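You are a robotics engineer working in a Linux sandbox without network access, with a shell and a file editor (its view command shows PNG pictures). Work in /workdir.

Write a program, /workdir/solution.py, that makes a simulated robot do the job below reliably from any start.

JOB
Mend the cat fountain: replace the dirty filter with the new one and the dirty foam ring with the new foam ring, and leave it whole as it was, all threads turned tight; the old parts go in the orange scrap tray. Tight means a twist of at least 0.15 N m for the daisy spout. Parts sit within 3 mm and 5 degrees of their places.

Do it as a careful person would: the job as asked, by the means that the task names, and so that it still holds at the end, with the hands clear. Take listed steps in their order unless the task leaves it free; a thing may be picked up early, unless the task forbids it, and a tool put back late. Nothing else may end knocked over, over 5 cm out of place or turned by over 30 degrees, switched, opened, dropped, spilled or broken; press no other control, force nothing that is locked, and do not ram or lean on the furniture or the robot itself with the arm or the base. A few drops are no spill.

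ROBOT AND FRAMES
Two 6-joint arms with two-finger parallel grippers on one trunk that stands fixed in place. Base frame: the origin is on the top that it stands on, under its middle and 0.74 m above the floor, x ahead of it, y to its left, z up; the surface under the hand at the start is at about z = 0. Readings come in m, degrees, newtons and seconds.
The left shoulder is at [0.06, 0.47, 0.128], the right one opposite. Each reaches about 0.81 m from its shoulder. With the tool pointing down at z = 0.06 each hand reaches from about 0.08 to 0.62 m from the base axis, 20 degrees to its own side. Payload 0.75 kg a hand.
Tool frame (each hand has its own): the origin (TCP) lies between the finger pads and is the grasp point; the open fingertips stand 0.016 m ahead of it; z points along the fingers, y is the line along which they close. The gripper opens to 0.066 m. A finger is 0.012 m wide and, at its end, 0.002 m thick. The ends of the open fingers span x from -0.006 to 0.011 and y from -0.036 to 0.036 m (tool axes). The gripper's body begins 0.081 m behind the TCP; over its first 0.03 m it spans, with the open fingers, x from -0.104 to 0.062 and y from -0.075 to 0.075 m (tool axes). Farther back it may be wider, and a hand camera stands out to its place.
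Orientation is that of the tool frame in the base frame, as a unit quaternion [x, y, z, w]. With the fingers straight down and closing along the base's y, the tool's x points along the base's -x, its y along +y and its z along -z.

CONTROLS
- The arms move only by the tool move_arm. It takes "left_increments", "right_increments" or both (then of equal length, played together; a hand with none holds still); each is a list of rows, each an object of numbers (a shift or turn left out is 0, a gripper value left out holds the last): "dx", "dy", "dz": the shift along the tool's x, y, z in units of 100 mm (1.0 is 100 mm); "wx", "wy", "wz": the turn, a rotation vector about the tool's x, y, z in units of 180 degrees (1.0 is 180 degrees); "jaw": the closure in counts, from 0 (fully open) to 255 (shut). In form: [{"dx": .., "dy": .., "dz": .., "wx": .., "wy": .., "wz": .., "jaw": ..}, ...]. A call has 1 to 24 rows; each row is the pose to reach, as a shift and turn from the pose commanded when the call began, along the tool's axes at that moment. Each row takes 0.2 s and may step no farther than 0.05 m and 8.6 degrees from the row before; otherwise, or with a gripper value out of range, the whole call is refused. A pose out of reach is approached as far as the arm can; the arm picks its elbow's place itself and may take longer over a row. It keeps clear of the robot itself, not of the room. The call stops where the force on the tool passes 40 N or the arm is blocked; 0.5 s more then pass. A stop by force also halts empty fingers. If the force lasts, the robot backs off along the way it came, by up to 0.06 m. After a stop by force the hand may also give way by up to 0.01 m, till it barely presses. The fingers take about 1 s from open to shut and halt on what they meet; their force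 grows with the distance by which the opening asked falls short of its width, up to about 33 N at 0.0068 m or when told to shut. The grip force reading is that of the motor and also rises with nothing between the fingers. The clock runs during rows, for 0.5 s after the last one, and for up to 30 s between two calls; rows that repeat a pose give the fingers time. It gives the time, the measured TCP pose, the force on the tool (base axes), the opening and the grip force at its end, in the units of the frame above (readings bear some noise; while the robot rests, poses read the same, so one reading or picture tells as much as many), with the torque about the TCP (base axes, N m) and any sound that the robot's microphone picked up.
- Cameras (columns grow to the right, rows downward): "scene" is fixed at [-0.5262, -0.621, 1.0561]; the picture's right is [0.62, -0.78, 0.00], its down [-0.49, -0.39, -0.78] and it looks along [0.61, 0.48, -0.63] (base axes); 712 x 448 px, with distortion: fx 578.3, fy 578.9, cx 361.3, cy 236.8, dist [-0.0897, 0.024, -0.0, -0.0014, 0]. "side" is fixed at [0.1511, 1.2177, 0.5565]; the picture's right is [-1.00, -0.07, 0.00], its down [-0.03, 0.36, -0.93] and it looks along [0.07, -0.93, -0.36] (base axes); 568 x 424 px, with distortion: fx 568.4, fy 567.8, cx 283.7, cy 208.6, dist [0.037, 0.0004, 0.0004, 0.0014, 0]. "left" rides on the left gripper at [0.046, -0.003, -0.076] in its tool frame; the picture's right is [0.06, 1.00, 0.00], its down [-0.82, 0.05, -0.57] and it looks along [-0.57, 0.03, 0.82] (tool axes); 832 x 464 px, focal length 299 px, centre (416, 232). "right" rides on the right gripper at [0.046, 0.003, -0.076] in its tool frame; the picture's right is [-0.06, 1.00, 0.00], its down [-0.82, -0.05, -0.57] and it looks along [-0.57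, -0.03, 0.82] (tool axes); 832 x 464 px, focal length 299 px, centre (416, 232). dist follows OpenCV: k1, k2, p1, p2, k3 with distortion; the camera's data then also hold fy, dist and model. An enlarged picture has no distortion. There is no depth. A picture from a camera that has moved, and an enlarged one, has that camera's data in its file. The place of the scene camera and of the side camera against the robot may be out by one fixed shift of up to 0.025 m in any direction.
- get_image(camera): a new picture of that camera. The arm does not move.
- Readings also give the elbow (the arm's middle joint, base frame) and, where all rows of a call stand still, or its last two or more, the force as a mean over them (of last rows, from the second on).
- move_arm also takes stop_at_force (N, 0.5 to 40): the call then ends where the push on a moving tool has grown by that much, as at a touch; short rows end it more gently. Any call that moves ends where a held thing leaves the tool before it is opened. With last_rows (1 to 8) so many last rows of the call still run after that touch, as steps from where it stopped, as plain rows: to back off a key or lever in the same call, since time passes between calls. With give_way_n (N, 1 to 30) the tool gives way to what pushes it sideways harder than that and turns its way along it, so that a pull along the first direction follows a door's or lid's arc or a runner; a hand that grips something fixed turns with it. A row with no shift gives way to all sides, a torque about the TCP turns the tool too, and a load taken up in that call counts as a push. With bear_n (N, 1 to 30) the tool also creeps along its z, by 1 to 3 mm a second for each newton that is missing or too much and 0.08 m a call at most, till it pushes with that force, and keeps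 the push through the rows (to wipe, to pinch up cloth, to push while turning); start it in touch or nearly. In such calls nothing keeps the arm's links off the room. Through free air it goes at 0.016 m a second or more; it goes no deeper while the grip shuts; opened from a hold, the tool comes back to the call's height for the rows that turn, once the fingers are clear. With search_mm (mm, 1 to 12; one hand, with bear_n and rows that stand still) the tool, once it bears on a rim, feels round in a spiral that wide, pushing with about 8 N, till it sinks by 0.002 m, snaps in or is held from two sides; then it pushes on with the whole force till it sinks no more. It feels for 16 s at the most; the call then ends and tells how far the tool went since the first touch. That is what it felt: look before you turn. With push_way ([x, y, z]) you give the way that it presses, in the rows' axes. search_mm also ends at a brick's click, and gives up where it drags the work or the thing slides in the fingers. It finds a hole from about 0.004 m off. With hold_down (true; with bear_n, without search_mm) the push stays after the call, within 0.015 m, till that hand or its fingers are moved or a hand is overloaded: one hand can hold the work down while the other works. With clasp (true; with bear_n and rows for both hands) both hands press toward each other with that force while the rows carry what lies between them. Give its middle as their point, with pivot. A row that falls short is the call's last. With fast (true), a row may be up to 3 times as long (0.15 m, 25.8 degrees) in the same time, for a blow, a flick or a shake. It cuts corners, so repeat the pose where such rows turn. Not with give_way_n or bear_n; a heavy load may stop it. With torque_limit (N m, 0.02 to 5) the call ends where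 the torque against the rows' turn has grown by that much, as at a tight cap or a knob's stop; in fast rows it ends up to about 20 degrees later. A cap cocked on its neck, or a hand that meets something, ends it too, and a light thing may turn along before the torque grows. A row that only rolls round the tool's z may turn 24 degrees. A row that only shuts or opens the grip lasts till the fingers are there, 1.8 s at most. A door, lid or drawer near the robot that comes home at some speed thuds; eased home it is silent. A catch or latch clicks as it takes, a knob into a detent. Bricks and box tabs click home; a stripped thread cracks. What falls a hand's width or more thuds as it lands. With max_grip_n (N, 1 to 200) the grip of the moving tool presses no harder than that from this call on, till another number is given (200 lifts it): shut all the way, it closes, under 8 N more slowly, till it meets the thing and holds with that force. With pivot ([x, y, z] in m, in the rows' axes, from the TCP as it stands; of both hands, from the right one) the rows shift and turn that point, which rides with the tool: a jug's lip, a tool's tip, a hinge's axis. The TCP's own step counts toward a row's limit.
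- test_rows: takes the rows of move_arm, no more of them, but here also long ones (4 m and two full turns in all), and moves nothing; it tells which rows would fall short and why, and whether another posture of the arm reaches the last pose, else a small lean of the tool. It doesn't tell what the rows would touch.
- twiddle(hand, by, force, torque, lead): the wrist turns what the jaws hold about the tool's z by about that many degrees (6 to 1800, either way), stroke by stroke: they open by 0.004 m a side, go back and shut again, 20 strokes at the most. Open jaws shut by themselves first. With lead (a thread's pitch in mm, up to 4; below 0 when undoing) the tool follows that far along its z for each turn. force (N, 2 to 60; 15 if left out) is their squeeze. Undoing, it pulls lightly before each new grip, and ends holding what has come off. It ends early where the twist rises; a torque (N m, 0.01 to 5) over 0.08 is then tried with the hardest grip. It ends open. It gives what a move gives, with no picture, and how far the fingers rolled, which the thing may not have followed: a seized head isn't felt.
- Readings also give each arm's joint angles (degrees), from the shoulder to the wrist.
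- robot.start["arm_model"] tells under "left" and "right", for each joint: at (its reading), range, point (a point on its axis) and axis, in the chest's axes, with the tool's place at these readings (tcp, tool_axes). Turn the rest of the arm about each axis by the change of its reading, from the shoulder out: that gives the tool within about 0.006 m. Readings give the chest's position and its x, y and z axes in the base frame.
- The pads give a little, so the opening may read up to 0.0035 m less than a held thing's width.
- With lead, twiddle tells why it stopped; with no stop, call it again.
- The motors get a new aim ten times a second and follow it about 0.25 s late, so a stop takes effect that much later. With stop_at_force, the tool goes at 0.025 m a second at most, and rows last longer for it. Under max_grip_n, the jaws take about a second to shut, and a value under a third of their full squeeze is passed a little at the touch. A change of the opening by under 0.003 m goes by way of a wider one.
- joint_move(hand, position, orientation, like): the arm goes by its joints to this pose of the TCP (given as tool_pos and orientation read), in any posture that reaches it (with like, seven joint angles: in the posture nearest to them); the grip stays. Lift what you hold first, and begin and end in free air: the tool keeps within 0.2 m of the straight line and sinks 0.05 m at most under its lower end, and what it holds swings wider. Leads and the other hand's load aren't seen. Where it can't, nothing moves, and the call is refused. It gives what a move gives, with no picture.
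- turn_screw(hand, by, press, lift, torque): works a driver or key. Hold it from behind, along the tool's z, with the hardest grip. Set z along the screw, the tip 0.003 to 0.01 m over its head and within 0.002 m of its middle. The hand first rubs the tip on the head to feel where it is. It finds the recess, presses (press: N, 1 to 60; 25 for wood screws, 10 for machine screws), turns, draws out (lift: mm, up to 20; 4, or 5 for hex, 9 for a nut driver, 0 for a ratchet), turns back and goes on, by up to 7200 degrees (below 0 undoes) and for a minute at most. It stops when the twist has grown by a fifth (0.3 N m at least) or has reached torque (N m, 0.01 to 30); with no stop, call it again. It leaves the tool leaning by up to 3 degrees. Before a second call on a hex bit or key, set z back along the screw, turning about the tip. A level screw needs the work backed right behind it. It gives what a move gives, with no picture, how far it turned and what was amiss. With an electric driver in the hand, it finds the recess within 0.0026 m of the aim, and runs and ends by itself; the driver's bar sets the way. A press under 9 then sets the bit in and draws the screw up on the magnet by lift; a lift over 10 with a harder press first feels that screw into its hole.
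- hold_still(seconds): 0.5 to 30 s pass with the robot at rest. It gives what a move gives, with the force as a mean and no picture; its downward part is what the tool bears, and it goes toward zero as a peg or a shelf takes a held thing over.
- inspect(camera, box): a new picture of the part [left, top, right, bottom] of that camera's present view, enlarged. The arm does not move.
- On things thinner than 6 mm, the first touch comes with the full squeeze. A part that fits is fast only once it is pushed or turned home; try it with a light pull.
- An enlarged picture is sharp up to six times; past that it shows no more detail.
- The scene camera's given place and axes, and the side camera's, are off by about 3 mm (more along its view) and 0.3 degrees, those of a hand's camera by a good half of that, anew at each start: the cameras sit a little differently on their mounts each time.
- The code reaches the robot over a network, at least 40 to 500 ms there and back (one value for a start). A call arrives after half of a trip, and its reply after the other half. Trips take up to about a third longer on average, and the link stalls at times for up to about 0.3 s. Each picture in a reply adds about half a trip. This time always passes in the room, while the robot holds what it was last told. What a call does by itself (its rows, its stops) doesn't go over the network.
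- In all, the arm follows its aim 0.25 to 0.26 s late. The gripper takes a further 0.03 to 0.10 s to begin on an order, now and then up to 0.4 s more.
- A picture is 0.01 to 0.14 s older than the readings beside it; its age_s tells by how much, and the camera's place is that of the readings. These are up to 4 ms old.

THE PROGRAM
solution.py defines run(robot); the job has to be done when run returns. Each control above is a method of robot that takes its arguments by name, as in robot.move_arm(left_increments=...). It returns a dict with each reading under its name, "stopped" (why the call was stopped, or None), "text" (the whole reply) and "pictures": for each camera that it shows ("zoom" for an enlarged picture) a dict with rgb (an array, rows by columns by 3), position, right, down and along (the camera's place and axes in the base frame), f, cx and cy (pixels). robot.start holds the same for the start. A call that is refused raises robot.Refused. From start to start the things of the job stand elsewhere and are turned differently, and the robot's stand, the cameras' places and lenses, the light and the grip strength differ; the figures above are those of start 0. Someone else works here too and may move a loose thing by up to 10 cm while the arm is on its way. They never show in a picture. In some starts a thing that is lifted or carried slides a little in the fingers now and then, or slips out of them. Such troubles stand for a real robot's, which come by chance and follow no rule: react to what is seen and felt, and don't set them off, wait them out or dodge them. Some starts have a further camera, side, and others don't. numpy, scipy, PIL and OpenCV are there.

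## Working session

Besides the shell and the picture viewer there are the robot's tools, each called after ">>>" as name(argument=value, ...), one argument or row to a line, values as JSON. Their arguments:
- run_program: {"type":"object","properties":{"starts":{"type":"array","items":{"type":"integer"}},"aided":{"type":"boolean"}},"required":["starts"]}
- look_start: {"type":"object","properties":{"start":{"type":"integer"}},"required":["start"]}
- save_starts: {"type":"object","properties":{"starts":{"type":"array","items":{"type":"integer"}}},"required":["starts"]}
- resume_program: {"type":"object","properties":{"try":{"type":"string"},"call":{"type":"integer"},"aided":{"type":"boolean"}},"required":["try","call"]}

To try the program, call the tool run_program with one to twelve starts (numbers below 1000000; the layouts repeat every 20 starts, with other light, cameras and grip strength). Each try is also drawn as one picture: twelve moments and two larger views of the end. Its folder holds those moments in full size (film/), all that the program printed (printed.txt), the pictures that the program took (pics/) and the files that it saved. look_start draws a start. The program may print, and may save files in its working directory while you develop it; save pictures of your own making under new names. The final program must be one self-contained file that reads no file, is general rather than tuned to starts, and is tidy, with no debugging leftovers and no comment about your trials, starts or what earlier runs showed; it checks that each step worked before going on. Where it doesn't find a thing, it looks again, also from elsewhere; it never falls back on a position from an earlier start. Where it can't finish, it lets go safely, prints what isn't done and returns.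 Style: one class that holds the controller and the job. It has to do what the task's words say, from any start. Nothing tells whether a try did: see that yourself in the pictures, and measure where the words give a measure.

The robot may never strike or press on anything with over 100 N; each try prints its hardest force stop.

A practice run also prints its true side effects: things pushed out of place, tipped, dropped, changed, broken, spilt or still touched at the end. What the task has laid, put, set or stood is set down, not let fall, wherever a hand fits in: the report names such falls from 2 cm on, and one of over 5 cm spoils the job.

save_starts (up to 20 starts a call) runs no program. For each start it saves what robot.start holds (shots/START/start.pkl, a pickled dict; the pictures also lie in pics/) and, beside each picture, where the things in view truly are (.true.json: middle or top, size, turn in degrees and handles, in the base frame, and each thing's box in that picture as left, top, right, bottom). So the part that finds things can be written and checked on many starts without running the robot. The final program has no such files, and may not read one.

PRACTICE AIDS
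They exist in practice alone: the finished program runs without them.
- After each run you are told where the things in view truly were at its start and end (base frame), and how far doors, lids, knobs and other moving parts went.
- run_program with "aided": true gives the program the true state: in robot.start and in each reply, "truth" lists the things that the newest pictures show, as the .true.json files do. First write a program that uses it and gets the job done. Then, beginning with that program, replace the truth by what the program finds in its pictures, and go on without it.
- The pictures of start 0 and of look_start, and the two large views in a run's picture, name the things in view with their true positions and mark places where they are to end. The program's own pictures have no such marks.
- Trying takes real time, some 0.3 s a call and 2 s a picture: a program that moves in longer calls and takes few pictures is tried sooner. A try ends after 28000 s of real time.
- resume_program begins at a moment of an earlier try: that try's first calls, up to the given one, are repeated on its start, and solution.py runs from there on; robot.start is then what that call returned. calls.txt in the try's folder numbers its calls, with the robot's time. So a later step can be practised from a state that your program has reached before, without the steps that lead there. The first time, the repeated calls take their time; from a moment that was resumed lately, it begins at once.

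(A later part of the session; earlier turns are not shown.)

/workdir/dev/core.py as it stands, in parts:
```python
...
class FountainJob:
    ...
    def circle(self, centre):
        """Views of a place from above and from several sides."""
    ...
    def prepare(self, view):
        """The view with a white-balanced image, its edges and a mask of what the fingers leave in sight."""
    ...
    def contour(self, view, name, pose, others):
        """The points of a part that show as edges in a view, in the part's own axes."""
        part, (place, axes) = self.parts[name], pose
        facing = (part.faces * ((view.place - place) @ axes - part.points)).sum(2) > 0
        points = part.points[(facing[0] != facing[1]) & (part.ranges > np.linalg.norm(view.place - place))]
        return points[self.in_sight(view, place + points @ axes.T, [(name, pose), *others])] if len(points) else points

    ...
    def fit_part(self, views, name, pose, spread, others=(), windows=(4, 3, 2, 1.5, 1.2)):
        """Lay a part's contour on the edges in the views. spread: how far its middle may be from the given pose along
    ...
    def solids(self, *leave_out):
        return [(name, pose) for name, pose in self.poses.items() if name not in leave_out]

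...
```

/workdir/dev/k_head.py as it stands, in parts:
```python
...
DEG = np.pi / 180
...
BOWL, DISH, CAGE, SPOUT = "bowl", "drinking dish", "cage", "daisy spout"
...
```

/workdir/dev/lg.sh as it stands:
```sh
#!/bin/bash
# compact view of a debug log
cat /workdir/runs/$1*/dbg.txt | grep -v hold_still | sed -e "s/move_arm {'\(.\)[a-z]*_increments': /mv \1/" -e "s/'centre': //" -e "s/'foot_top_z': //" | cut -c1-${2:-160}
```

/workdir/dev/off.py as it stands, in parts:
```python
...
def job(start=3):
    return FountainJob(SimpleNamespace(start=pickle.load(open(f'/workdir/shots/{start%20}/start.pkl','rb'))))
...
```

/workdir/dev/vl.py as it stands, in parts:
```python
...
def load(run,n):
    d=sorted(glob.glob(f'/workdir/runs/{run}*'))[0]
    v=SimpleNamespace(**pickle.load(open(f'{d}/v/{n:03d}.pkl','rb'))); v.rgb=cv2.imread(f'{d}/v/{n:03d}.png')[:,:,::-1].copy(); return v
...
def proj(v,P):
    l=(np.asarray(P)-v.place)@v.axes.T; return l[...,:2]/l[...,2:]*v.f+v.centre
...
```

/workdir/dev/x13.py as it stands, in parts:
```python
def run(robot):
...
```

```bash
cd /workdir/dev; ./lg.sh 030_start128 175 | awk '/^#55[0-9] /{f=1} f' | grep -E "LOOSE|% bowl|TROUBLE|easiest|max_grip|see .*foam|mv l1\}" | sed -e 's/tilt \[[^]]*\]//' -e "s/'max_grip_n'//" | cut -c1-150 | head -70
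```

```text
@ TROUBLE in pick #550 Trouble('the left hand met something (stopped in row 7 (left hand): the held thing left the tool; the commanded pose is now the
#551 t=998 mv l2, : 200} p [81.5 54.1 83. ]  yaw 63 F [0.5, 0.4, 0.3] Mz -0.02 gap 60.0 0.1 
#553 t=1001 mv l2, : 200} p [ 82.3  54.5 144.4]  yaw 63 F [-0.2, -2.8, -5.8] Mz 0.0 gap 65.7 0.1 
  easiest left new foam ring [89. 65. 79.] yaw 49 z [-0.1  -0.23 -0.97] crowd 1.10
  ~ see True new foam ring [88.4 64.5 59.5] lean 8.4 err [-0.6  0.5  1.5] true tilt 6 yaw -106.0
  easiest left new foam ring [89. 68. 81.] yaw 49 z [-0.08 -0.25 -0.97] crowd 0.97
#561 t=1012 mv l1} p [111.6  46.8 138.9]  yaw 49 F [-3.6, 10.5, -1.7] Mz -0.04 gap 65.7 0.1 
  ~ see True new foam ring [88.3 64.8 59.6] lean 7.7 err [-0.7  0.8  1.6] true tilt 6 yaw -106.0
#568 t=1020 mv l2, : 200} p [ 90.4  68.6 139.2]  yaw 49 F [-2.3, 8.6, -1.3] Mz -0.01 gap 65.7 0.1 
  ~ see True new foam ring [88.4 64.5 59.5] lean 7.9 err [-0.6  0.5  1.5] true tilt 6 yaw -106.0
@ LOOSE new foam ring #575
#576 t=1032 mv l2, : 200} p [87.  68.7 79.9]  yaw 49 F [0.0, -2.3, 3.6] Mz 0.21 gap 50.5 12.0 
#577 t=1034 mv l1} p [87.9 68.8 84.7]  yaw 49 F [0.1, 0.8, -9.1] Mz 0.09 gap 49.3 2.1 
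  % bowl [0.194, 0.061, 0.047] 0 -77.0 ring [0.099, 0.072, 0.072] 6 -111.0 r 96 tcp [89.3 65.9 90.5] gap 48.2
  ~ see True new foam ring [98.2 72.4 61.9] lean 7.2 err [-0.8  0.4  1.9] true tilt 6 yaw -111.0
#581 t=1049 mv l2, : 200} p [89.3 65.9 91.2]  yaw 49 F [-0.2, -0.4, -4.3] Mz 0.03 gap 63.8 0.0 
#586 t=1060 mv l2, : 200} p [98.9 76.2 84.5]  yaw 49 F [-0.2, 8.1, 0.5] Mz 0.09 gap 49.7 9.1 
  % bowl [0.186, 0.058, 0.047] 0 -77.0 ring [0.091, 0.069, 0.074] 7 -111.0 r 96 tcp [88.1 67.6 84.9] gap 50.4
  ~ see True new foam ring [90.1 69.  63.9] lean 7.3 err [-0.9  0.   1.9] true tilt 7 yaw -111.0
#591 t=1076 mv l2, : 200} p [87.6 67.4 84.9]  yaw 49 F [0.2, 0.9, 2.4] Mz 0.01 gap 64.1 0.1 
#596 t=1088 mv l2, : 200} p [91.6 73.7 84.2]  yaw 49 F [-1.1, 3.9, 0.0] Mz 0.2 gap 50.2 11.4 
  % bowl [0.186, 0.057, 0.047] 0 -78.0 ring [0.091, 0.069, 0.074] 7 -112.0 r 96 tcp [87.  67.2 86.6] gap 50.4
  ~ see True new foam ring [89.8 69.5 64.3] lean 7.1 err [-1.2  0.5  2.3] true tilt 7 yaw -112.0
#601 t=1104 mv l2, : 200} p [87.5 67.1 86.6]  yaw 49 F [-0.7, 1.1, 1.5] Mz 0.0 gap 64.4 0.0 
#604 t=1110 mv l2, : 200} p [90.  73.  87.4]  yaw 49 F [1.2, -6.9, 1.3] Mz 0.23 gap 50.4 9.8 
  % bowl [0.185, 0.057, 0.047] 0 -78.0 ring [0.09, 0.07, 0.074] 7 -113.0 r 96 tcp [85.4 67.3 89.2] gap 50.2
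  ~ see True new foam ring [89.3 70.2 64.4] lean 6.6 err [-0.7  0.2  2.4] true tilt 7 yaw -113.0
#609 t=1126 mv l2, : 200} p [86.2 67.4 89.2]  yaw 49 F [-1.0, 1.6, 1.4] Mz 0.02 gap 64.5 0.0 
#611 t=1130 mv l2, : 200} p [90.2 74.  85.1]  yaw 49 F [0.4, -6.5, 0.1] Mz 0.04 gap 50.4 9.8 
  % bowl [0.185, 0.056, 0.047] 0 -78.0 ring [0.09, 0.069, 0.075] 7 -113.0 r 96 tcp [86.1 66.9 86.4] gap 50.4
  ~ see True new foam ring [89.1 69.2 64.4] lean 7.0 err [-0.9  0.2  2.4] true tilt 7 yaw -113.0
#616 t=1146 mv l2, : 200} p [86.7 66.8 86.3]  yaw 49 F [-0.5, 1.3, 0.7] Mz 0.02 gap 64.3 0.1 
#621 t=1157 mv l2, : 200} p [89.6 74.6 84.6]  yaw 49 F [1.3, -3.0, 0.6] Mz 0.14 gap 50.2 9.0 
  % bowl [0.184, 0.056, 0.047] 0 -78.0 ring [0.089, 0.07, 0.075] 7 -113.0 r 96 tcp [85.4 68.1 83.9] gap 50.4
  ~ see True new foam ring [87.8 70.1 65. ] lean 6.8 err [-1.2  0.1  3. ] true tilt 7 yaw -113.0
#626 t=1173 mv l2, : 200} p [85.5 67.7 84. ]  yaw 49 F [-0.7, 2.0, 2.3] Mz 0.01 gap 64.5 0.0 
#631 t=1184 mv l2, : 200} p [88.7 73.4 85.2]  yaw 49 F [-1.4, 1.6, -0.4] Mz 0.15 gap 50.1 9.4 
  % bowl [0.183, 0.051, 0.047] 0 -75.0 ring [0.086, 0.064, 0.093] 26 -118.0 r 98 tcp [87.2 66.6 85. ] gap 48.9
  ~ see False new foam ring [87.8 70.1 65. ] lean 6.8 err [ 1.8  6.1 -4. ] true tilt 26 yaw -118.0
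@ TROUBLE in pick #635 Trouble('the new foam ring is no longer under the hand')
#636 t=1200 mv l2, : 200} p [87.3 66.6 85. ]  yaw 48 F [-0.7, 0.7, 0.3] Mz -0.01 gap 60.8 0.0 
#638 t=1204 mv l2, : 200} p [ 87.8  67.5 142.1]  yaw 48 F [0.3, 0.9, -7.3] Mz 0.07 gap 65.7 0.1 
  easiest left new foam ring [89. 75. 86.] yaw 49 z [-0.13 -0.31 -0.94] crowd 0.21
#639 t=1205 mv l1} p [113.6  57.2 134.8]  yaw 49 F [-0.5, -1.8, 6.1] Mz -0.07 gap 65.7 0.1 
  ~ see True new foam ring [23.9 81.4 -0.8] lean 0.1 err [-2.1  1.4 -0.8] true tilt 180 yaw -33.0
#645 t=1214 mv l1} p [ 90.2  77.4 134.5]  yaw 49 F [-2.6, 10.7, -3.5] Mz 0.05 gap 65.7 0.0 
  easiest left new foam ring [22. 81. 20.] yaw -155 z [ 0.  0. -1.] crowd 3.80
  ~ see True new foam ring [22.7 80.  -2.7] lean 0.3 err [-3.3  0.  -2.7] true tilt 180 yaw -33.0
#651 t=1228 mv l2, : 200} p [ 33.3  80.7 131.8]  yaw -132 F [3.0, -3.1, -4.8] Mz 0.19 gap 65.7 0.1 
  ~ see True new foam ring [22.4 79.8 -3.6] lean 0.5 err [-3.6 -0.2 -3.6] true tilt 180 yaw -33.0
#669 t=1250 mv l2, : 15} p [23.6 76.4 80.4]  yaw -117 F [3.7, 7.4, 2.4] Mz 0.32 gap 0.0 7.4 
#670 t=1252 mv l2, : 200} p [23.8 76.6 80.2]  yaw -117 F [3.6, -0.6, 4.5] Mz 0.24 gap 64.2 0.1 
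@ TROUBLE in pick #670 Trouble('the fingers missed the new foam ring')
#671 t=1253 mv l2, : 200} p [23.5 76.7 80.2]  yaw -117 F [3.4, -0.4, 5.3] Mz 0.25 gap 64.2 0.1 
#673 t=1256 mv l2, : 200} p [-30.7  46.9 119.7]  yaw -90 F [0.9, 11.4, -2.9] Mz -0.02 gap 64.2 0.1 
  easiest left new foam ring [21. 79. 17.] yaw -155 z [ 0.  0. -1.] crowd 3.80
  ~ see True new foam ring [23.3 79.7 -3.7] lean 0.7 err [-2.7 -0.3 -3.7] true tilt 180 yaw -33.0
#680 t=1269 mv l2, : 200} p [27.4 61.5 96.5]  yaw -46 F [1.3, -3.3, 4.5] Mz -0.17 gap 64.2 0.1 
  ~ see True new foam ring [23.3 79.7 -3.7] lean 0.9 err [-2.7 -0.3 -3.7] true tilt 180 yaw -33.0
#714 t=1328 mv l2, : 15} p [ 117.4 -105.   389.8]  yaw -157 F [0.2, 5.6, 1.4] Mz -0.01 gap 0.0 10.3 
#715 t=1330 mv l2, : 200} p [ 117.3 -105.1  389.6]  yaw -157 F [-0.7, 5.4, 0.3] Mz -0.01 gap 63.5 0.0 
@ TROUBLE in pick #715 Trouble('the fingers missed the new foam ring')
```

```bash
cd /workdir/dev; ./lg.sh 030_start148 175 | awk '/^#574 /{f=1} /> slip_on/{if(f)exit} f' | grep -E "LOOSE|% bowl|TROUBLE|easiest|max_grip|see .*foam|mv l1\}|held|glide" | sed -e 's/tilt \[[^]]*\]//' -e "s/'max_grip_n'//" | cut -c1-150 | head -40; ./lg.sh 030_start128 175 | awk '/^#645 /{f=1} /^#673/{exit} f' | grep "^#"| cut -c1-140; grep -E "^(65[2-9]|66[0-2])\b" ../runs/030_start128/calls.txt | cut -c1-250 | head -5
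```

```text
#574 t=1038 mv l2} p [107.9 122.9 118.4]  yaw -81 F [-0.6, 0.3, 1.5] Mz 0.01 gap 34.0 0.1 {'stopped': 'stopped in row 2 (left hand): the held thing le
@ TROUBLE in pick #574 Trouble('the left hand met something (stopped in row 2 (left hand): the held thing left the tool; the commanded pose is now the
#575 t=1040 mv l2, : 200} p [108.2 123.  118.3]  yaw -81 F [2.1, -1.8, 1.8] Mz 0.01 gap 45.9 0.2 
#576 t=1041 mv l1} p [107.  123.9 137.3]  yaw -81 F [1.2, 1.2, -7.7] Mz 0.0 gap 45.9 0.0 
#577 t=1042 mv l2, : 200} p [106.6 124.  139.3]  yaw -82 F [-0.5, -1.1, -7.4] Mz -0.03 gap 65.9 0.0 
  ~ see True new foam ring [161.  108.   18.7] lean 30.6 err [ 4.  -4.  16.7] true tilt 146 yaw -51.0
#581 t=1048 mv l2, : 200} p [100.1 173.  195. ]  yaw -82 F [0.0, -3.6, -4.4] Mz 0.0 gap 65.9 0.0 
  easiest left new foam ring [155. 108.  39.] yaw -13 z [ 0.19  0.02 -0.98] crowd 9.53
  ~ see True new foam ring [160.7 109.   20.7] lean 32.7 err [ 3.7 -3.  18.7] true tilt 146 yaw -51.0
#589 t=1061 mv l2, : 200} p [153.7 108.1 133.4]  yaw -14 F [-0.8, 11.6, -3.1] Mz -0.14 gap 65.9 0.1 
  ~ see True new foam ring [160.7 108.9  20.8] lean 33.0 err [ 3.7 -3.1 18.8] true tilt 146 yaw -51.0
#602 t=1079 mv l1} p [156.5 108.8  44.4]  yaw -13 F [1.1, 0.6, -4.1] Mz 0.01 gap 66.0 0.0 
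  glide False [ 2.6 -0.3  2.9]
#603 t=1081 mv l2, : 15} p [156.7 109.5  45. ]  yaw -13 F [-0.3, -1.4, -0.4] Mz 0.03 gap 51.3 12.3 
  glide True [ 0.5 -0.   0.3]
#611 t=1092 mv l1} p [158.  110.1 134.4]  yaw -13 F [0.7, 0.2, -7.4] Mz -0.04 gap 51.3 13.3 
  ~ held new foam ring [161.5 109.8 112. ] lean 32.4 err [ 3.5 -3.2 19. ] true tilt 146 yaw -51.0
#645 t=1214 mv l1} p [ 90.2  77.4 134.5] tilt [ -7.4 -17.5] yaw 49 F [-2.6, 10.7, -3.5] Mz 0.05 gap 65.7 0.0 
#646 t=1220 mv l24} p [ 44.7  78.7 134.7] tilt [-15.9  -7.4] yaw -91 F [-1.5, 12.1, -3.4] Mz 0.15 gap 65.7 0.1 
#647 t=1222 mv l13} p [ 30.3  79.  135.3] tilt [-7.2 -0.4] yaw -132 F [1.5, 12.2, -3.9] Mz 0.21 gap 65.7 0.1 {'left hand out of reach, appro
#649 look left
#650 t=1227 mv l9} p [ 32.5  80.5 131.4] tilt [-6.9  0. ] yaw -132 F [2.1, -2.5, -3.5] Mz 0.23 gap 65.7 0.1 
#651 t=1228 mv l2, 'max_grip_n': 200} p [ 33.3  80.7 131.8] tilt [-6.5 -0. ] yaw -132 F [3.0, -3.1, -4.8] Mz 0.19 gap 65.7 0.1 
#652 t=1230 mv l16} p [28.3 77.6 87.4] tilt [-10.9  -0.5] yaw -120 F [2.5, 2.7, 7.1] Mz 0.15 gap 65.7 0.0 {'left hand out of reach, approach
#653 t=1231 mv l11} p [28.3 77.5 87.2] tilt [-10.9  -0.5] yaw -120 F [4.2, 0.6, 8.2] Mz 0.17 gap 65.7 0.0 {'left hand out of reach, approach
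#654 t=1232 mv l11} p [28.4 77.6 87. ] tilt [-10.9  -0.5] yaw -120 F [4.8, 1.1, 6.8] Mz 0.22 gap 65.7 0.1 {'left hand out of reach, approach
#655 t=1233 mv l12} p [28.5 77.6 86.9] tilt [-10.9  -0.5] yaw -120 F [3.3, 0.9, 7.0] Mz 0.2 gap 65.7 0.0 {'left hand out of reach, approache
#657 look left
#658 t=1236 mv l2} p [24.3 76.3 82. ] tilt [-11.7  -1.3] yaw -118 F [3.2, -3.0, 7.4] Mz 0.05 gap 65.7 0.0 {'left hand out of reach, approach
#659 t=1237 mv l2} p [24.1 75.9 81.4] tilt [-11.9  -1.5] yaw -118 F [3.7, -3.4, 6.1] Mz 0.08 gap 65.7 0.0 {'left hand out of reach, approach
#660 t=1238 mv l2} p [24.  76.1 81.2] tilt [-11.9  -1.4] yaw -117 F [4.0, -4.4, 7.7] Mz 0.14 gap 65.7 0.1 {'left hand out of reach, approach
#661 t=1239 mv l3} p [23.9 76.2 81.1] tilt [-11.9  -1.4] yaw -117 F [3.7, -3.6, 5.5] Mz 0.12 gap 65.7 0.0 {'left hand out of reach, approach
#662 t=1240 mv l3} p [23.9 76.3 80.9] tilt [-11.9  -1.4] yaw -117 F [3.2, -3.1, 6.6] Mz 0.1 gap 65.7 0.0 {'left hand out of reach, approache
#663 t=1242 mv l3} p [23.7 76.1 80.7] tilt [-11.9  -1.4] yaw -117 F [3.2, -2.5, 6.4] Mz 0.14 gap 65.7 0.0 {'left hand out of reach, approach
#664 t=1242 mv l3} p [23.6 76.2 80.6] tilt [-11.9  -1.4] yaw -117 F [3.5, -1.8, 5.6] Mz 0.13 gap 65.7 0.0 {'left hand out of reach, approach
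#665 t=1244 mv l4} p [23.6 76.2 80.5] tilt [-11.9  -1.4] yaw -117 F [3.3, -2.4, 5.3] Mz 0.12 gap 65.7 0.1 {'left hand out of reach, approach
#666 t=1244 mv l4} p [23.6 76.3 80.4] tilt [-11.9  -1.5] yaw -117 F [3.6, -1.5, 5.9] Mz 0.17 gap 65.7 0.0 {'left hand out of reach, approach
#667 t=1246 mv l3} p [23.6 76.3 80.4] tilt [-11.9  -1.5] yaw -117 F [3.6, -1.6, 6.0] Mz 0.17 gap 65.7 0.1 {'left hand out of reach, approach
#668 t=1246 mv l3} p [23.6 76.3 80.3] tilt [-11.9  -1.5] yaw -117 F [3.8, -1.6, 6.0] Mz 0.15 gap 65.7 0.0 {'left hand out of reach, approach
#669 t=1250 mv l2, 'max_grip_n': 15} p [23.6 76.4 80.4] tilt [-12.   -1.4] yaw -117 F [3.7, 7.4, 2.4] Mz 0.32 gap 0.0 7.4 
#670 t=1252 mv l2, 'max_grip_n': 200} p [23.8 76.6 80.2] tilt [-11.9  -1.3] yaw -117 F [3.6, -0.6, 4.5] Mz 0.24 gap 64.2 0.1 
#671 t=1253 mv l2, 'max_grip_n': 200} p [23.5 76.7 80.2] tilt [-12.   -1.4] yaw -117 F [3.4, -0.4, 5.3] Mz 0.25 gap 64.2 0.1 
#672 t=1254 mv l8} p [-30.4  47.3 119.4] tilt [-16.2  -4.9] yaw -90 F [0.6, 11.9, -2.5] Mz 0.01 gap 64.2 0.0 {'left hand out of reach, appro
652 1230.2 s move_arm
653 1231.2 s move_arm
654 1232.2 s move_arm
655 1233.2 s move_arm
656 1234.5 s hold_still
```

```bash
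cd /workdir/dev; grep -h -o "{'[a-z]* hand[^}]*}" ../runs/0[23]*/dbg.txt | sed -e 's/[0-9.]\+/N/g' | sort | uniq -c | sort -rn | head; grep -l "out of reach" ../runs/0[23]*/dbg.txt | while read f; do echo $f $(grep -c "out of reach" $f); done;  grep -h "out of reach" ../runs/030_start128/dbg.txt | head -3 | cut -c130-500
```

```text
     19 {'left hand out of reach, approached as far as the arm can': "row N (row N: the arm would meet the robot's body; short by N m and N degrees)"}
     15 {'left hand out of reach, approached as far as the arm can': 'row N (row N: joint N at its end (N is at the shoulder); short by N m and N degrees)'}
../runs/030_start128/dbg.txt 34
 0.1 {'left hand out of reach, approached as far as the arm can': "row 8 (row 8: the arm would meet the robot's body; short by 0.001 m and 3.0 degrees)"}
0 {'left hand out of reach, approached as far as the arm can': "row 6 (row 6: the arm would meet the robot's body; short by 0.019 m and 5.0 degrees)"}
0 {'left hand out of reach, approached as far as the arm can': "row 1 (row 1: the arm would meet the robot's body; short by 0.011 m and 8.0 degrees)"}
```

```bash
cd /workdir/dev; ./lg.sh 030_start129 175 | awk '/@ STEP 12 /{f=1} f' | grep -E "TROUBLE|easiest|held|in_hand|LOWER|see .*(bowl|daisy)|^> (pick|screw|set)" | cut -c1-130; echo;  ./lg.sh 030_start122 175 | awk '/@ STEP 10 /{f=1} /@ STEP 11/{exit} f' | grep -E "TROUBLE|easiest|held|in_hand|LOWER|see .*(bowl|cage)|^> (pick|screw|set)" | cut -c1-130
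```

```text
> pick left daisy spout t=1218
  easiest left daisy spout [300. 529.  54.] yaw 14 z [ 0.  0. -1.] crowd 0.00
  ~ see True daisy spout [299.4 529.1  -0.6] lean 0.4 err [-10.6   4.1  -0.6] true tilt 0 yaw 90.0
  ~ see True daisy spout [299.3 529.2  -0.9] lean 0.4 err [-10.7   4.2  -0.9] true tilt 0 yaw 90.0
  ~ held daisy spout [298.4 532.1 121.8] lean 0.2 err [-9.6  4.1 -0.2] true tilt 1 yaw 90.0
  in_hand [ 0.1  1.4 52.5] [-0.2  0. ]
  easiest left daisy spout [137. 197. 145.] yaw -76 z [ 0. -0. -1.] crowd 0.00
  ~ held daisy spout [143.2 198.9 118. ] lean 1.1 err [-4.8  0.9  1. ] true tilt 2 yaw 164.0
  in_hand [ 0.1  1.4 52.4] [-0.2  0. ]
  ~ see True bowl [138. 197.   0.] lean 0.0 err [-5.  1.  0.] true tilt 0 yaw -63.0
  LOWER 11.2
  ~ held daisy spout [139.9 197.7 122.5] lean 0.1 err [-5.1 -0.3  0.5] true tilt 3 yaw 164.0
  in_hand [ 0.3  1.4 52.5] [-0.2  0. ]
  ~ see True bowl [137.8 197.1   0. ] lean 0.0 err [-5.2  1.1  0. ] true tilt 0 yaw -63.0
  LOWER 10.7
  ~ held daisy spout [139.4 197.6 120.6] lean 0.1 err [-5.6 -0.4  1.6] true tilt 3 yaw 164.0
  in_hand [ 0.4  1.5 52.4] [-0.2  0.1]
  ~ see True bowl [137.8 196.7   0. ] lean 0.0 err [-5.2  0.7  0. ] true tilt 0 yaw -63.0
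  LOWER 11.0
  ~ held daisy spout [139.4 197.2 120.2] lean 0.2 err [-5.6 -0.8  1.2] true tilt 3 yaw 163.0
  in_hand [ 0.3  1.4 52.4] [-0.1  0.1]
  ~ see True bowl [137.9 197.    0. ] lean 0.0 err [-5.1  1.   0. ] true tilt 0 yaw -63.0
  LOWER 11.0
@ TROUBLE in slip_on #796 Trouble('the daisy spout does not go on')
> set_down left t=1344
  easiest left daisy spout [300. 489.  52.] yaw 4 z [ 0.  0. -1.] crowd 0.00
  ~ held daisy spout [301.1 487.7 121.4] lean 1.0 err [-10.9   3.7   1.4] true tilt 4 yaw 79.0
  in_hand [ 0.3  1.4 52.3] [-0.1  0.1]
  LOWER -0.9
  ~ see True daisy spout [304.4 489.1  -0.3] lean 0.2 err [-9.6  4.1 -0.3] true tilt 0 yaw 79.0
> pick left daisy spout t=1387
  easiest left daisy spout [305. 489.  54.] yaw 4 z [ 0.  0. -1.] crowd 0.00
  ~ see True daisy spout [303.9 489.   -0.6] lean 0.3 err [-10.1   4.   -0.6] true tilt 0 yaw 79.0
  ~ see True daisy spout [303.8 489.   -0.2] lean 0.5 err [-10.2   4.   -0.2] true tilt 0 yaw 79.0
  ~ held daisy spout [303.7 491.4 120.1] lean 0.5 err [-10.3   3.4   0.1] true tilt 0 yaw 78.0
  in_hand [ 0.4  1.4 53.8] [-0.5 -0. ]
  easiest left daisy spout [136. 197. 146.] yaw -76 z [ 0.   -0.01 -1.  ] crowd 0.00
  ~ held daisy spout [141.2 198.5 117.8] lean 1.0 err [-4.8  0.5  0.8] true tilt 1 yaw 162.0
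  in_hand [ 0.4  1.4 53.9] [-0.5 -0. ]
  ~ see True bowl [137.9 196.8   0. ] lean 0.0 err [-5.1  0.8  0. ] true tilt 0 yaw -63.0
  LOWER 11.4
  ~ held daisy spout [139.4 197.6 120.3] lean 0.2 err [-4.6 -0.4  1.3] true tilt 2 yaw 162.0
  in_hand [ 0.5  1.4 54.1] [-0.5  0. ]
  ~ see True bowl [138.  197.1   0. ] lean 0.0 err [-5.   1.1  0. ] true tilt 0 yaw -63.0
  LOWER 11.0
  ~ held daisy spout [139.3 198.6 120.8] lean 0.1 err [-4.7 -0.4  1.8] true tilt 4 yaw 162.0
  in_hand [ 0.6  1.4 54.1] [-0.4  0. ]
  ~ see True bowl [137.7 197.1   0. ] lean 0.0 err [-5.3  1.1  0. ] true tilt 0 yaw -63.0
  LOWER 10.5
  ~ held daisy spout [139.  197.8 119.9] lean 0.2 err [-5.  -1.2  1.9] true tilt 4 yaw 162.0
  in_hand [ 0.8  1.4 54.1] [-0.4  0. ]
  ~ see True bowl [137.9 197.1   0. ] lean 0.0 err [-5.1  1.1  0. ] true tilt 0 yaw -63.0
  LOWER 10.6
@ TROUBLE in slip_on #907 Trouble('the daisy spout does not go on')
> set_down left t=1509
  easiest left daisy spout [300. 489.  54.] yaw 4 z [ 0.01  0.   -1.  ] crowd 0.00
  ~ held daisy spout [300.3 487.9 122.6] lean 1.2 err [-11.7   2.9   2.6] true tilt 8 yaw 78.0
  in_hand [ 1.1  1.4 54.1] [-0.4  0. ]
  LOWER -0.9
  ~ see True daisy spout [308.8 489.5  -0.3] lean 0.2 err [-10.2   4.5  -0.3] true tilt 0 yaw 78.0
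> pick left daisy spout t=1557
  easiest left daisy spout [309. 489.  54.] yaw 4 z [ 0.  0. -1.] crowd 0.00
  ~ see True daisy spout [308.8 489.4  -0.6] lean 0.3 err [-10.2   4.4  -0.6] true tilt 0 yaw 78.0
  ~ see True daisy spout [308.6 489.4  -0.5] lean 0.6 err [-10.4   4.4  -0.5] true tilt 0 yaw 78.0
  ~ held daisy spout [307.7 491.7 120.3] lean 0.6 err [-9.3  3.7  0.3] true tilt 1 yaw 78.0
  in_hand [ 0.5  1.3 52.6] [-0.4 -0. ]
  easiest left daisy spout [137. 197. 145.] yaw -76 z [ 0.   -0.01 -1.  ] crowd 0.00
  ~ held daisy spout [143.  198.5 116.9] lean 1.1 err [-4.   1.5 -0.1] true tilt 1 yaw 162.0
  in_hand [ 0.5  1.3 52.7] [-0.4 -0. ]
  ~ see True bowl [137.9 197.    0. ] lean 0.0 err [-5.1  1.   0. ] true tilt 0 yaw -63.0
  LOWER 11.5
  ~ held daisy spout [138.4 197.7 119.9] lean 0.3 err [-4.6  0.7 -0.1] true tilt 1 yaw 162.0
  in_hand [ 0.5  1.3 52.7] [-0.4 -0. ]
  ~ see True bowl [137.9 196.9   0. ] lean 0.0 err [-5.1  0.9  0. ] true tilt 0 yaw -63.0
  LOWER -2.2
> screw left t=1642
  ~ see True bowl [139.  200.1   0. ] lean 0.0 err [-4.   1.1  0. ] true tilt 0 yaw -70.0

> pick right cage t=733
  easiest right cage [ 403. -521.   47.] yaw -8 z [ 0.  0. -1.] crowd 0.00
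  ~ see True cage [ 403.4 -521.2   -1.5] lean 0.7 err [11.4  2.8 -1.5] true tilt 0 yaw 47.0
  ~ see True cage [ 403.4 -521.4   -1.5] lean 0.8 err [11.4  2.6 -1.5] true tilt 0 yaw 47.0
  ~ held cage [ 404.4 -521.   113.2] lean 2.1 err [10.4  2.  -0.8] true tilt 1 yaw 46.0
  in_hand [ 0.2  0.5 47.8] [1.6 0.4]
  easiest right cage [ 265. -134.   83.] yaw -9 z [-0.03  0.01 -1.  ] crowd 3.13
  ~ held cage [ 266.1 -133.8  108.3] lean 0.8 err [ 8.1  2.2 -0.7] true tilt 1 yaw 45.0
  in_hand [ 0.1  0.6 47.8] [ 0.4 -0.5]
  ~ see True bowl [ 260.3 -132.4    0. ] lean 0.0 err [4.3 2.6 0. ] true tilt 0 yaw 52.0
  LOWER 30.6
  ~ held cage [ 259.7 -132.2  111.6] lean 0.4 err [ 7.7  0.8 -0.4] true tilt 1 yaw 45.0
  in_hand [ 0.   0.5 47.4] [ 0.6 -0.3]
  ~ see True bowl [ 260.  -132.6    0. ] lean 0.0 err [4.  2.4 0. ] true tilt 0 yaw 52.0
  LOWER 30.8
  ~ held cage [ 259.9 -132.6  109.8] lean 0.3 err [ 7.9  1.4 -1.2] true tilt 0 yaw 45.0
  in_hand [-0.2  0.4 47.6] [ 1.  -0.2]
  ~ see True bowl [ 260.1 -132.4    0. ] lean 0.0 err [4.1 2.6 0. ] true tilt 0 yaw 52.0
  LOWER 15.1
  ~ held cage [ 261.  -132.8  110.4] lean 0.9 err [ 8.   1.2 -0.6] true tilt 1 yaw 45.0
  in_hand [-0.7  0.3 47.4] [ 1.9 -0. ]
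  ~ see True bowl [ 260.  -132.7    0. ] lean 0.0 err [4.  2.3 0. ] true tilt 0 yaw 52.0
  LOWER 30.9
  ~ held cage [ 260.4 -131.4  110.5] lean 0.3 err [ 8.4  1.6 -0.5] true tilt 0 yaw 45.0
  in_hand [-0.7  0.3 47.5] [ 1.9 -0. ]
  ~ see True bowl [ 260.2 -132.5    0. ] lean 0.0 err [4.2 2.5 0. ] true tilt 0 yaw 52.0
  LOWER 30.8
  ~ held cage [ 260.4 -131.9  109.7] lean 0.5 err [ 8.4  1.1 -1.3] true tilt 0 yaw 44.0
  in_hand [-1.   0.3 47.5] [ 2.3 -0. ]
  ~ see True bowl [ 260.1 -132.4    0. ] lean 0.0 err [4.1 2.6 0. ] true tilt 0 yaw 52.0
  LOWER 30.9
  ~ held cage [ 260.3 -131.8  111.3] lean 0.1 err [ 8.3  1.2 -0.7] true tilt 0 yaw 45.0
  in_hand [-1.   0.2 47.4] [2.3 0.3]
  ~ see True bowl [ 260.2 -132.4    0. ] lean 0.0 err [4.2 2.6 0. ] true tilt 0 yaw 52.0
  LOWER 30.7
  ~ held cage [ 260.  -132.4  109.1] lean 0.5 err [ 8.   1.6 -0.9] true tilt 0 yaw 44.0
  in_hand [-1.3  0.3 47.5] [2.9 0.1]
  ~ see True bowl [ 260.2 -132.2    0. ] lean 0.0 err [4.2 2.8 0. ] true tilt 0 yaw 52.0
  LOWER 15.7
@ TROUBLE in slip_on #743 Trouble('the cage does not go on')
> set_down right t=962
  easiest right cage [ 421. -191.   47.] yaw -9 z [-0.05  0.01 -1.  ] crowd 0.00
  ~ held cage [ 420.8 -191.9  109.7] lean 0.4 err [ 8.8  2.1 -0.3] true tilt 0 yaw 44.0
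  in_hand [-1.6  0.2 48. ] [3.3 0.3]
  LOWER -1.1
  ~ see True cage [ 420.6 -188.7   -1.9] lean 0.3 err [ 8.6  3.3 -1.9] true tilt 0 yaw 44.0
> pick right cage t=994
  easiest right cage [ 420. -189.   47.] yaw 38 z [ 0.  0. -1.] crowd 0.00
  ~ see True cage [ 420.3 -188.4   -2.1] lean 0.1 err [ 8.3  3.6 -2.1] true tilt 0 yaw 44.0
  ~ see True cage [ 420.5 -188.4   -1.4] lean 0.2 err [ 8.5  3.6 -1.4] true tilt 0 yaw 44.0
  ~ held cage [ 421.3 -186.9  113.1] lean 2.3 err [ 8.3  3.1 -0.9] true tilt 1 yaw 44.0
  in_hand [ 0.4  0.4 47.6] [ 1.7 -0.6]
  easiest right cage [ 262. -131.   83.] yaw 38 z [-0.02 -0.03 -1.  ] crowd 3.56
  ~ held cage [ 259.8 -132.6  107.7] lean 1.5 err [ 7.8  1.4 -0.3] true tilt 2 yaw 43.0
  in_hand [ 0.4  0.4 47.6] [ 0.3 -0.3]
  ~ see True bowl [ 260.5 -135.1    0. ] lean 0.0 err [ 4.5 -0.1  0. ] true tilt 0 yaw 52.0
  LOWER -1.1
  ~ see True bowl [ 261.  -136.2    0. ] lean 0.0 err [7.  1.8 0. ] true tilt 0 yaw 52.0
```

```bash
cd /workdir/dev; ./lg.sh 030_start129 175 | awk '/^#84[0-9] /{f=1} /^#880/{exit} f' | grep -v "look\|dashes\|fit" | cut -c1-125; grep -n "see True bowl" -B6 ../runs/030_start122/dbg.txt | grep -E "look|fit bowl|see True bowl" | sed -n 1,200p | awk -F'[-:]' '$1>850' | cut -c1-120 | head -40
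```

```text
#840 t=1410 mv l2} p [304.2 489.   68.4] tilt [ 0.2 -0. ] yaw 4 F [0.1, -1.1, 6.1] Mz -0.01 gap 65.6 0.2 
#841 t=1411 mv l2} p [304.1 489.4  61. ] tilt [-0. -0.] yaw 5 F [0.9, -0.4, 6.7] Mz 0.05 gap 65.6 0.0 
#842 t=1412 mv l2} p [304.1 489.1  54.1] tilt [-0.  0.] yaw 5 F [0.6, -0.3, 6.1] Mz 0.02 gap 65.6 0.1 
  glide True [-0.1  0.   0.3]
#843 t=1414 mv l2, 'max_grip_n': 33} p [303.8 489.4  53.1] tilt [-0.  0.] yaw 4 F [-2.9, 0.5, 4.4] Mz 0.02 gap 52.9 26.2 
#844 t=1417 mv l9} p [304.1 490.2 172.7] tilt [-0.  -0.1] yaw 4 F [2.5, -1.0, -6.7] Mz -0.06 gap 52.9 25.8 
  ~ held daisy spout [303.7 491.4 120.1] lean 0.5 err [-10.3   3.4   0.1] true tilt 0 yaw 78.0
  in_hand [ 0.4  1.4 53.8] [-0.5 -0. ]
> slip_on left t=1418
  easiest left daisy spout [136. 197. 146.] yaw -76 z [ 0.   -0.01 -1.  ] crowd 0.00
#847 t=1424 mv l15} p [141.2 197.  172.8] tilt [ 1.  -0.3] yaw -76 F [-1.4, 7.7, -1.5] Mz 0.01 gap 52.9 26.0 
#848 t=1426 mv l9} p [138.8 195.2 172.8] tilt [ 1.2 -0.3] yaw 88 F [0.1, 4.6, -0.4] Mz 0.01 gap 52.9 26.5 
#849 t=1428 mv l1} p [140.1 197.3 171.1] tilt [0.7 0.9] yaw 88 F [-3.7, 8.3, -5.0] Mz 0.0 gap 52.9 26.3 
  ~ held daisy spout [141.2 198.5 117.8] lean 1.0 err [-4.8  0.5  0.8] true tilt 1 yaw 162.0
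  in_hand [ 0.4  1.4 53.9] [-0.5 -0. ]
  ~ see True bowl [137.9 196.8   0. ] lean 0.0 err [-5.1  0.8  0. ] true tilt 0 yaw -63.0
#852 t=1433 mv l8} p [141.1 198.2 167.1] tilt [0.9 1.3] yaw 88 F [-0.6, -0.6, -1.1] Mz 0.03 gap 52.9 26.1 
#853 t=1435 mv l8} p [139.8 196.9 169.7] tilt [0.2 0.3] yaw 88 F [-1.7, -0.1, -2.4] Mz 0.0 gap 52.9 25.9 
#854 t=1436 mv l1} p [139.9 196.5 167.1] tilt [0.2 0.3] yaw 88 F [-0.4, 0.2, 3.2] Mz 0.03 gap 52.9 25.1 
#855 t=1438 mv l1} p [139.9 196.5 165.9] tilt [0.2 0.3] yaw 88 F [0.0, -4.0, 4.8] Mz 0.02 gap 52.9 25.6 
#856 t=1439 mv l1} p [139.8 197.  163.6] tilt [0.2 0.3] yaw 88 F [0.1, 2.1, 2.9] Mz -0.03 gap 52.9 26.2 
#857 t=1440 mv l1} p [140.  196.2 162.1] tilt [0.2 0.3] yaw 88 F [-0.1, 0.4, 5.0] Mz -0.01 gap 52.9 25.7 
#858 t=1441 mv l1} p [139.8 196.9 159.5] tilt [0.2 0.4] yaw 88 F [4.2, -11.0, 2.0] Mz -0.01 gap 52.9 26.1 
#859 t=1442 mv l1} p [139.7 197.3 157.4] tilt [0.2 0.2] yaw 88 F [0.1, -4.1, 12.4] Mz 0.04 gap 52.9 25.9 
#860 t=1443 mv l1} p [139.8 197.3 157.5] tilt [0.2 0.2] yaw 88 F [0.8, 1.3, 10.1] Mz 0.11 gap 52.9 26.2 
#861 t=1445 mv l1} p [139.8 196.2 157.2] tilt [ 0.2 -0.1] yaw 88 F [1.3, -0.1, 13.6] Mz 0.05 gap 52.9 26.1 
#862 t=1446 mv l1} p [139.7 196.  157.3] tilt [ 0.3 -0.1] yaw 88 F [0.4, 0.0, -3.3] Mz -0.01 gap 52.9 26.0 
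  glide False [ 0.4 -0.7 17.4]
  LOWER 11.4
#863 t=1447 mv l2} p [139.7 196.4 163.1] tilt [0.2 0.4] yaw 88 F [-1.9, 6.4, -4.7] Mz 0.0 gap 52.9 25.6 
  glide True [ 0.4 -0.3  0.3]
#864 t=1448 mv l2} p [139.1 196.9 172.9] tilt [0.1 0.4] yaw 88 F [-0.2, -2.3, -7.6] Mz -0.03 gap 52.9 26.0 
  ~ held daisy spout [139.4 197.6 120.3] lean 0.2 err [-4.6 -0.4  1.3] true tilt 2 yaw 162.0
  in_hand [ 0.5  1.4 54.1] [-0.5  0. ]
  ~ see True bowl [138.  197.1   0. ] lean 0.0 err [-5.   1.1  0. ] true tilt 0 yaw -63.0
#867 t=1454 mv l8} p [137.9 197.3 168.4] tilt [-0.   0.8] yaw 88 F [1.0, -3.1, -2.8] Mz -0.03 gap 52.9 26.1 
#868 t=1455 mv l1} p [138.  197.1 166.8] tilt [0.  0.7] yaw 88 F [1.0, -2.3, 3.3] Mz -0.01 gap 52.9 25.3 
#869 t=1456 mv l1} p [137.8 197.7 164.2] tilt [0.  0.7] yaw 88 F [0.5, -3.5, 4.2] Mz 0.0 gap 52.9 26.4 
#870 t=1457 mv l1} p [138.1 197.8 164. ] tilt [0.2 0.7] yaw 88 F [0.6, 1.5, 3.0] Mz 0.06 gap 52.9 25.9 
#871 t=1458 mv l1} p [137.3 197.4 162.2] tilt [-0.1  0.4] yaw 88 F [-0.5, -0.9, 4.7] Mz -0.06 gap 52.9 26.1 
#872 t=1460 mv l1} p [138.2 196.7 159.1] tilt [-0.2  0.7] yaw 88 F [-0.6, 0.0, 4.9] Mz 0.07 gap 52.9 25.5 
#873 t=1461 mv l1} p [138.4 197.  158.6] tilt [0.  0.5] yaw 88 F [2.9, -9.3, 1.9] Mz 0.02 gap 52.9 25.7 
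#874 t=1462 mv l1} p [138.2 196.9 156.9] tilt [0.  0.3] yaw 88 F [-0.4, -2.5, 15.3] Mz -0.01 gap 52.9 26.1 
#875 t=1463 mv l1} p [138.2 197.1 157. ] tilt [-0.1  0.4] yaw 88 F [-3.2, 5.8, -4.7] Mz -0.05 gap 52.9 26.0 
  glide False [ 0.  -0.2 17. ]
  LOWER 11.0
#876 t=1464 mv l2} p [139.4 196.7 164.8] tilt [-0.1  0.2] yaw 88 F [-0.6, -2.5, -7.3] Mz 0.01 gap 52.9 25.8 
  glide True [-0.  -0.4  1.7]
#877 t=1466 mv l2} p [139.5 197.5 173.6] tilt [-0.   0.7] yaw 88 F [1.2, -1.6, -7.1] Mz -0.01 gap 52.9 25.8 
  ~ held daisy spout [139.3 198.6 120.8] lean 0.1 err [-4.7 -0.4  1.8] true tilt 4 yaw 162.0
  in_hand [ 0.6  1.4 54.1] [-0.4  0. ]
  ~ see True bowl [137.7 197.1   0. ] lean 0.0 err [-5.3  1.1  0. ] true tilt 0 yaw -63.0
861-#567 look right
865-  fit bowl 1 1 ('sup 0.56 n 46 like 1.00', [260.0, -132.6, -0.4], '0.0')
866:  ~ see True bowl [ 260.  -132.6    0. ] lean 0.0 err [4.  2.4 0. ] true tilt 0 yaw 52.0
891-#589 look right
895-  fit bowl 1 1 ('sup 0.59 n 46 like 1.00', [260.1, -132.4, -0.3], '0.0')
896:  ~ see True bowl [ 260.1 -132.4    0. ] lean 0.0 err [4.1 2.6 0. ] true tilt 0 yaw 52.0
928-#618 look right
932-  fit bowl 1 1 ('sup 0.58 n 46 like 1.00', [260.0, -132.7, -0.3], '0.0')
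933:  ~ see True bowl [ 260.  -132.7    0. ] lean 0.0 err [4.  2.3 0. ] true tilt 0 yaw 52.0
959-#641 look right
963-  fit bowl 1 1 ('sup 0.59 n 46 like 1.00', [260.2, -132.5, -0.3], '0.0')
964:  ~ see True bowl [ 260.2 -132.5    0. ] lean 0.0 err [4.2 2.5 0. ] true tilt 0 yaw 52.0
992-#666 look right
996-  fit bowl 1 1 ('sup 0.59 n 46 like 1.00', [260.1, -132.4, -0.3], '0.0')
997:  ~ see True bowl [ 260.1 -132.4    0. ] lean 0.0 err [4.1 2.6 0. ] true tilt 0 yaw 52.0
1025-#691 look right
1029-  fit bowl 1 1 ('sup 0.60 n 46 like 1.00', [260.2, -132.4, -0.3], '0.0')
1030:  ~ see True bowl [ 260.2 -132.4    0. ] lean 0.0 err [4.2 2.6 0. ] true tilt 0 yaw 52.0
1056-#714 look right
1060-  fit bowl 1 1 ('sup 0.61 n 44 like 1.00', [260.2, -132.2, -0.3], '0.0')
1061:  ~ see True bowl [ 260.2 -132.2    0. ] lean 0.0 err [4.2 2.8 0. ] true tilt 0 yaw 52.0
1169-#793 look right
1173-  fit bowl 1 1 ('sup 0.62 n 43 like 1.00', [260.5, -135.1, -0.2], '0.0')
1174:  ~ see True bowl [ 260.5 -135.1    0. ] lean 0.0 err [ 4.5 -0.1  0. ] true tilt 0 yaw 52.0
1214-#828 look right
1215-  fit bowl 1 1 ('sup 0.96 n 55 like 1.00', [261.0, -136.2, -0.1], '0.0')
1216:  ~ see True bowl [ 261.  -136.2    0. ] lean 0.0 err [7.  1.8 0. ] true tilt 0 yaw 52.0
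1221-#830 look right
1222-  fit bowl 1 1 ('sup 0.96 n 55 like 1.00', [261.0, -136.3, -0.1], '0.0')
1223:  ~ see True bowl [ 261.  -136.3    0. ] lean 0.0 err [7.  1.7 0. ] true tilt 0 yaw 52.0
1298-#884 look right
1300:  ~ see True bowl [ 261.3 -136.5    0. ] lean 0.0 err [7.3 1.5 0. ] true tilt 0 yaw 52.0
1341-#909 look right
1346:  ~ see True bowl [ 261.3 -136.5    0. ] lean 0.0 err [7.3 1.5 0. ] true tilt 0 yaw 52.0
1441-#996 look right
1443:  ~ see True bowl [ 258.5 -136.2    0. ] lean 0.0 err [7.5 1.8 0. ] true tilt 0 yaw 40.0
```

```bash
cd /workdir/dev; for d in ../runs/030_start*; do echo -n "$(basename $d): "; awk '/@ STEP (8|9|10|11|12) /{f=1; printf " | %s:", $3} f&&/> slip_on/{s=1} /> (set_down|release|screw)/{s=0} s&&/LOWER/{printf " %s",$2}' $d/dbg.txt; echo; done; python3 v1.py 030_start122 any 566 568 1 >/dev/null; cat v1.py | head -20; cat off.py
```

```text
030_start120:  | 8: -1.3 | 9: -0.4 | 10: -1.5 | 11: -1.1 | 12: -1.7
030_start122:  | 8: -2.1 | 9: -1.2 | 10: 30.6 30.8 15.1 30.9 30.8 30.9 30.7 15.7 -1.1 | 11: -0.3 | 12: -1.8
030_start128:  | 8:
030_start129:  | 8: 0.4 | 9: -1.2 | 10: -1.9 | 11: -0.2 | 12: 11.2 10.7 11.0 11.0 11.4 11.0 10.5 10.6 11.5 -2.2
030_start133:  | 8: -1.7 | 9: -0.9 | 10: 14.6 -1.6 | 11: -0.3 | 12: -1.6
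030_start134:  | 8: -0.8 | 9: -1.1 | 10: -1.4 | 11: -0.2 | 12: -2.4
030_start135:  | 8: -2.0 | 9: -1.5 | 10: -2.0 | 11: -0.5 | 12: -1.9
030_start136:  | 8:
030_start137: 
030_start148:  | 8: -1.8 | 9: -1.9 | 10: -2.0 | 11: -0.3 | 12: 11.5 -1.2
030_start155:  | 8: -2.7 | 9: -2.0 | 10: -1.7 | 11: -0.3 | 12: 11.5 -1.7
030_start157: 
from vl import *
import sys,glob
r=sys.argv[1]; hand=sys.argv[2]; a,b=int(sys.argv[3]),int(sys.argv[4]); cols=int(sys.argv[5]) if len(sys.argv)>5 else 4
fs=sorted(int(f.split('/')[-1][:-4]) for f in glob.glob(f'/workdir/runs/{r}/v/*.png')); ims=[]; W=1560//cols
for n in fs:
    if a<=n<=b:
        v=load(r,n)
        if hand in('any',v.hand):
            im=cv2.resize(v.rgb[:,:,::-1],(W,W*464//832),interpolation=cv2.INTER_AREA); cv2.putText(im,f'{n}',(5,im.shape[0]-6),0,0.6,(0,255,255),2); ims.append(im)
grid(ims[:cols*5],cols)
# offline harness
import pickle,glob,sys,time,os
from vl import *
src=''.join(open('/workdir/dev/'+f).read() for f in('k_head.py','k_kin.py','k_cal.py','k_see.py','k_map.py','k_job.py') if os.path.exists('/workdir/dev/'+f)); exec(compile(src,'core','exec'))
def job(start=3):
    return FountainJob(SimpleNamespace(start=pickle.load(open(f'/workdir/shots/{start%20}/start.pkl','rb'))))
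def overlay(s,v,name,pose,others=(),size=400,r=None,text=''):
    part=s.parts[name]; P=pose[0]+pose[1]@[0,0,part.face[2]]; r=r or part.radius*1.35
    u=proj(v,P); k=v.f*r/np.linalg.norm(P-v.place); sc=size/(2*k); M=np.array([[sc,0,size/2-sc*u[0]],[0,sc,size/2-sc*u[1]]]); im=cv2.warpAffine(v.rgb[:,:,::-1],M,(size,size),flags=cv2.INTER_CUBIC)
    pts=s.contour(v,name,pose,others)
    for p in (proj(v,pose[0]+pts@pose[1].T)@M[:,:2].T+M[:,2]) if len(pts) else []: cv2.circle(im,(int(round(p[0]*16)),int(round(p[1]*16))),18,(0,0,255),-1,cv2.LINE_AA,4)
    cv2.putText(im,text,(3,size-5),0,0.5,(0,255,255),1); return im
```

```bash
cd /workdir/dev; cat t8.py | head -30; cat > t16.py <<'EOF'
from off import *
import copy
def setup(run,n):
    cks=sorted(int(f.split('ck')[-1][:-4]) for f in glob.glob(f'/workdir/runs/{run}/ck*.pkl')); c=max(k for k in cks if k<n)
    s=job(int(run.split('start')[1])); s.__dict__.update(pickle.load(open(f'/workdir/runs/{run}/ck{c}.pkl','rb'))); return s
if __name__=='__main__':
    s=setup('030_start122',567); v=s.prepare(load('030_start122',567))
    s.poses[CAGE]=(np.array([259.7,-132.2,111.6])/1e3,np.eye(3))
    ims=[]
    for p in ([260,-132.6,0],[263.9,-134,0]):
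        pose=(np.array(p)/1e3,np.eye(3)); im=v.rgb[:,:,::-1].copy(); pts=s.contour(v,BOWL,pose,s.solids(BOWL))
        for q in proj(v,pose[0]+pts): cv2.circle(im,(int(q[0]*16),int(q[1]*16)),24,(0,0,255),-1,cv2.LINE_AA,4)
        f=s.fit_part([v],BOWL,pose,[.004,.004,.0005,.2*DEG],s.solids(BOWL)); print(f.pose[0],f.support,f.count); ims.append(im)
    cv2.imwrite('/workdir/my/f.png',np.hstack(ims))
EOF
python3 t16.py
```

```text
from off import *
import re
def held(run,name=SPOUT,after='STEP 12'):
    t=open(f'/workdir/runs/{run}/dbg.txt').read(); t=t[t.index(after):]; out=[]
    for l in t.split('\n'):
        m=re.match(r'#(\d+) look',l)
        if m: n=int(m[1])
        m=re.match(r'  ~ held (.*?) \[(.*?)\] lean (\S+) err \[(.*?)\] true tilt (\S+)',l)
        if m and m[1]==name: out.append((n,np.array(m[2].split(),float)/1e3,m[5]))
    return out
def setup(run):
    s=job(int(run.split('start')[1])); ck=min(glob.glob(f'/workdir/runs/{run}/ck*.pkl'),key=lambda f:int(f.split('ck')[-1][:-4])); s.arms=pickle.load(open(ck,'rb'))['arms']; return s
if __name__=='__main__':
    run='025_start115'; s=setup(run); ims=[]
    for k,(n,p,tt) in enumerate(held(run)):
        v=s.prepare(load(run,n)); f=s.fit_part([v],SPOUT,(p,np.eye(3)),[.002,.002,.002,8*DEG],[]); ax=v.tool.T@f.pose[1][:,2]
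        print(n,tt,'%.2f'%f.support,f.count,np.degrees(ax[:2]).round(1),(v.tool.T@(f.pose[0]+f.pose[1]@[0,0,.054]-v.tcp)*1e3).round(1))
        if k in(0,1,8,13): ims.append(overlay(s,v,SPOUT,f.pose,size=700,r=0.036,text=f'{n} {tt}'))
    grid(ims,2)
[ 0.2599 -0.1326 -0.0004] 0.561690198371293 46
[ 0.2635 -0.1333 -0.0001] 0.9762872343855199 44
```

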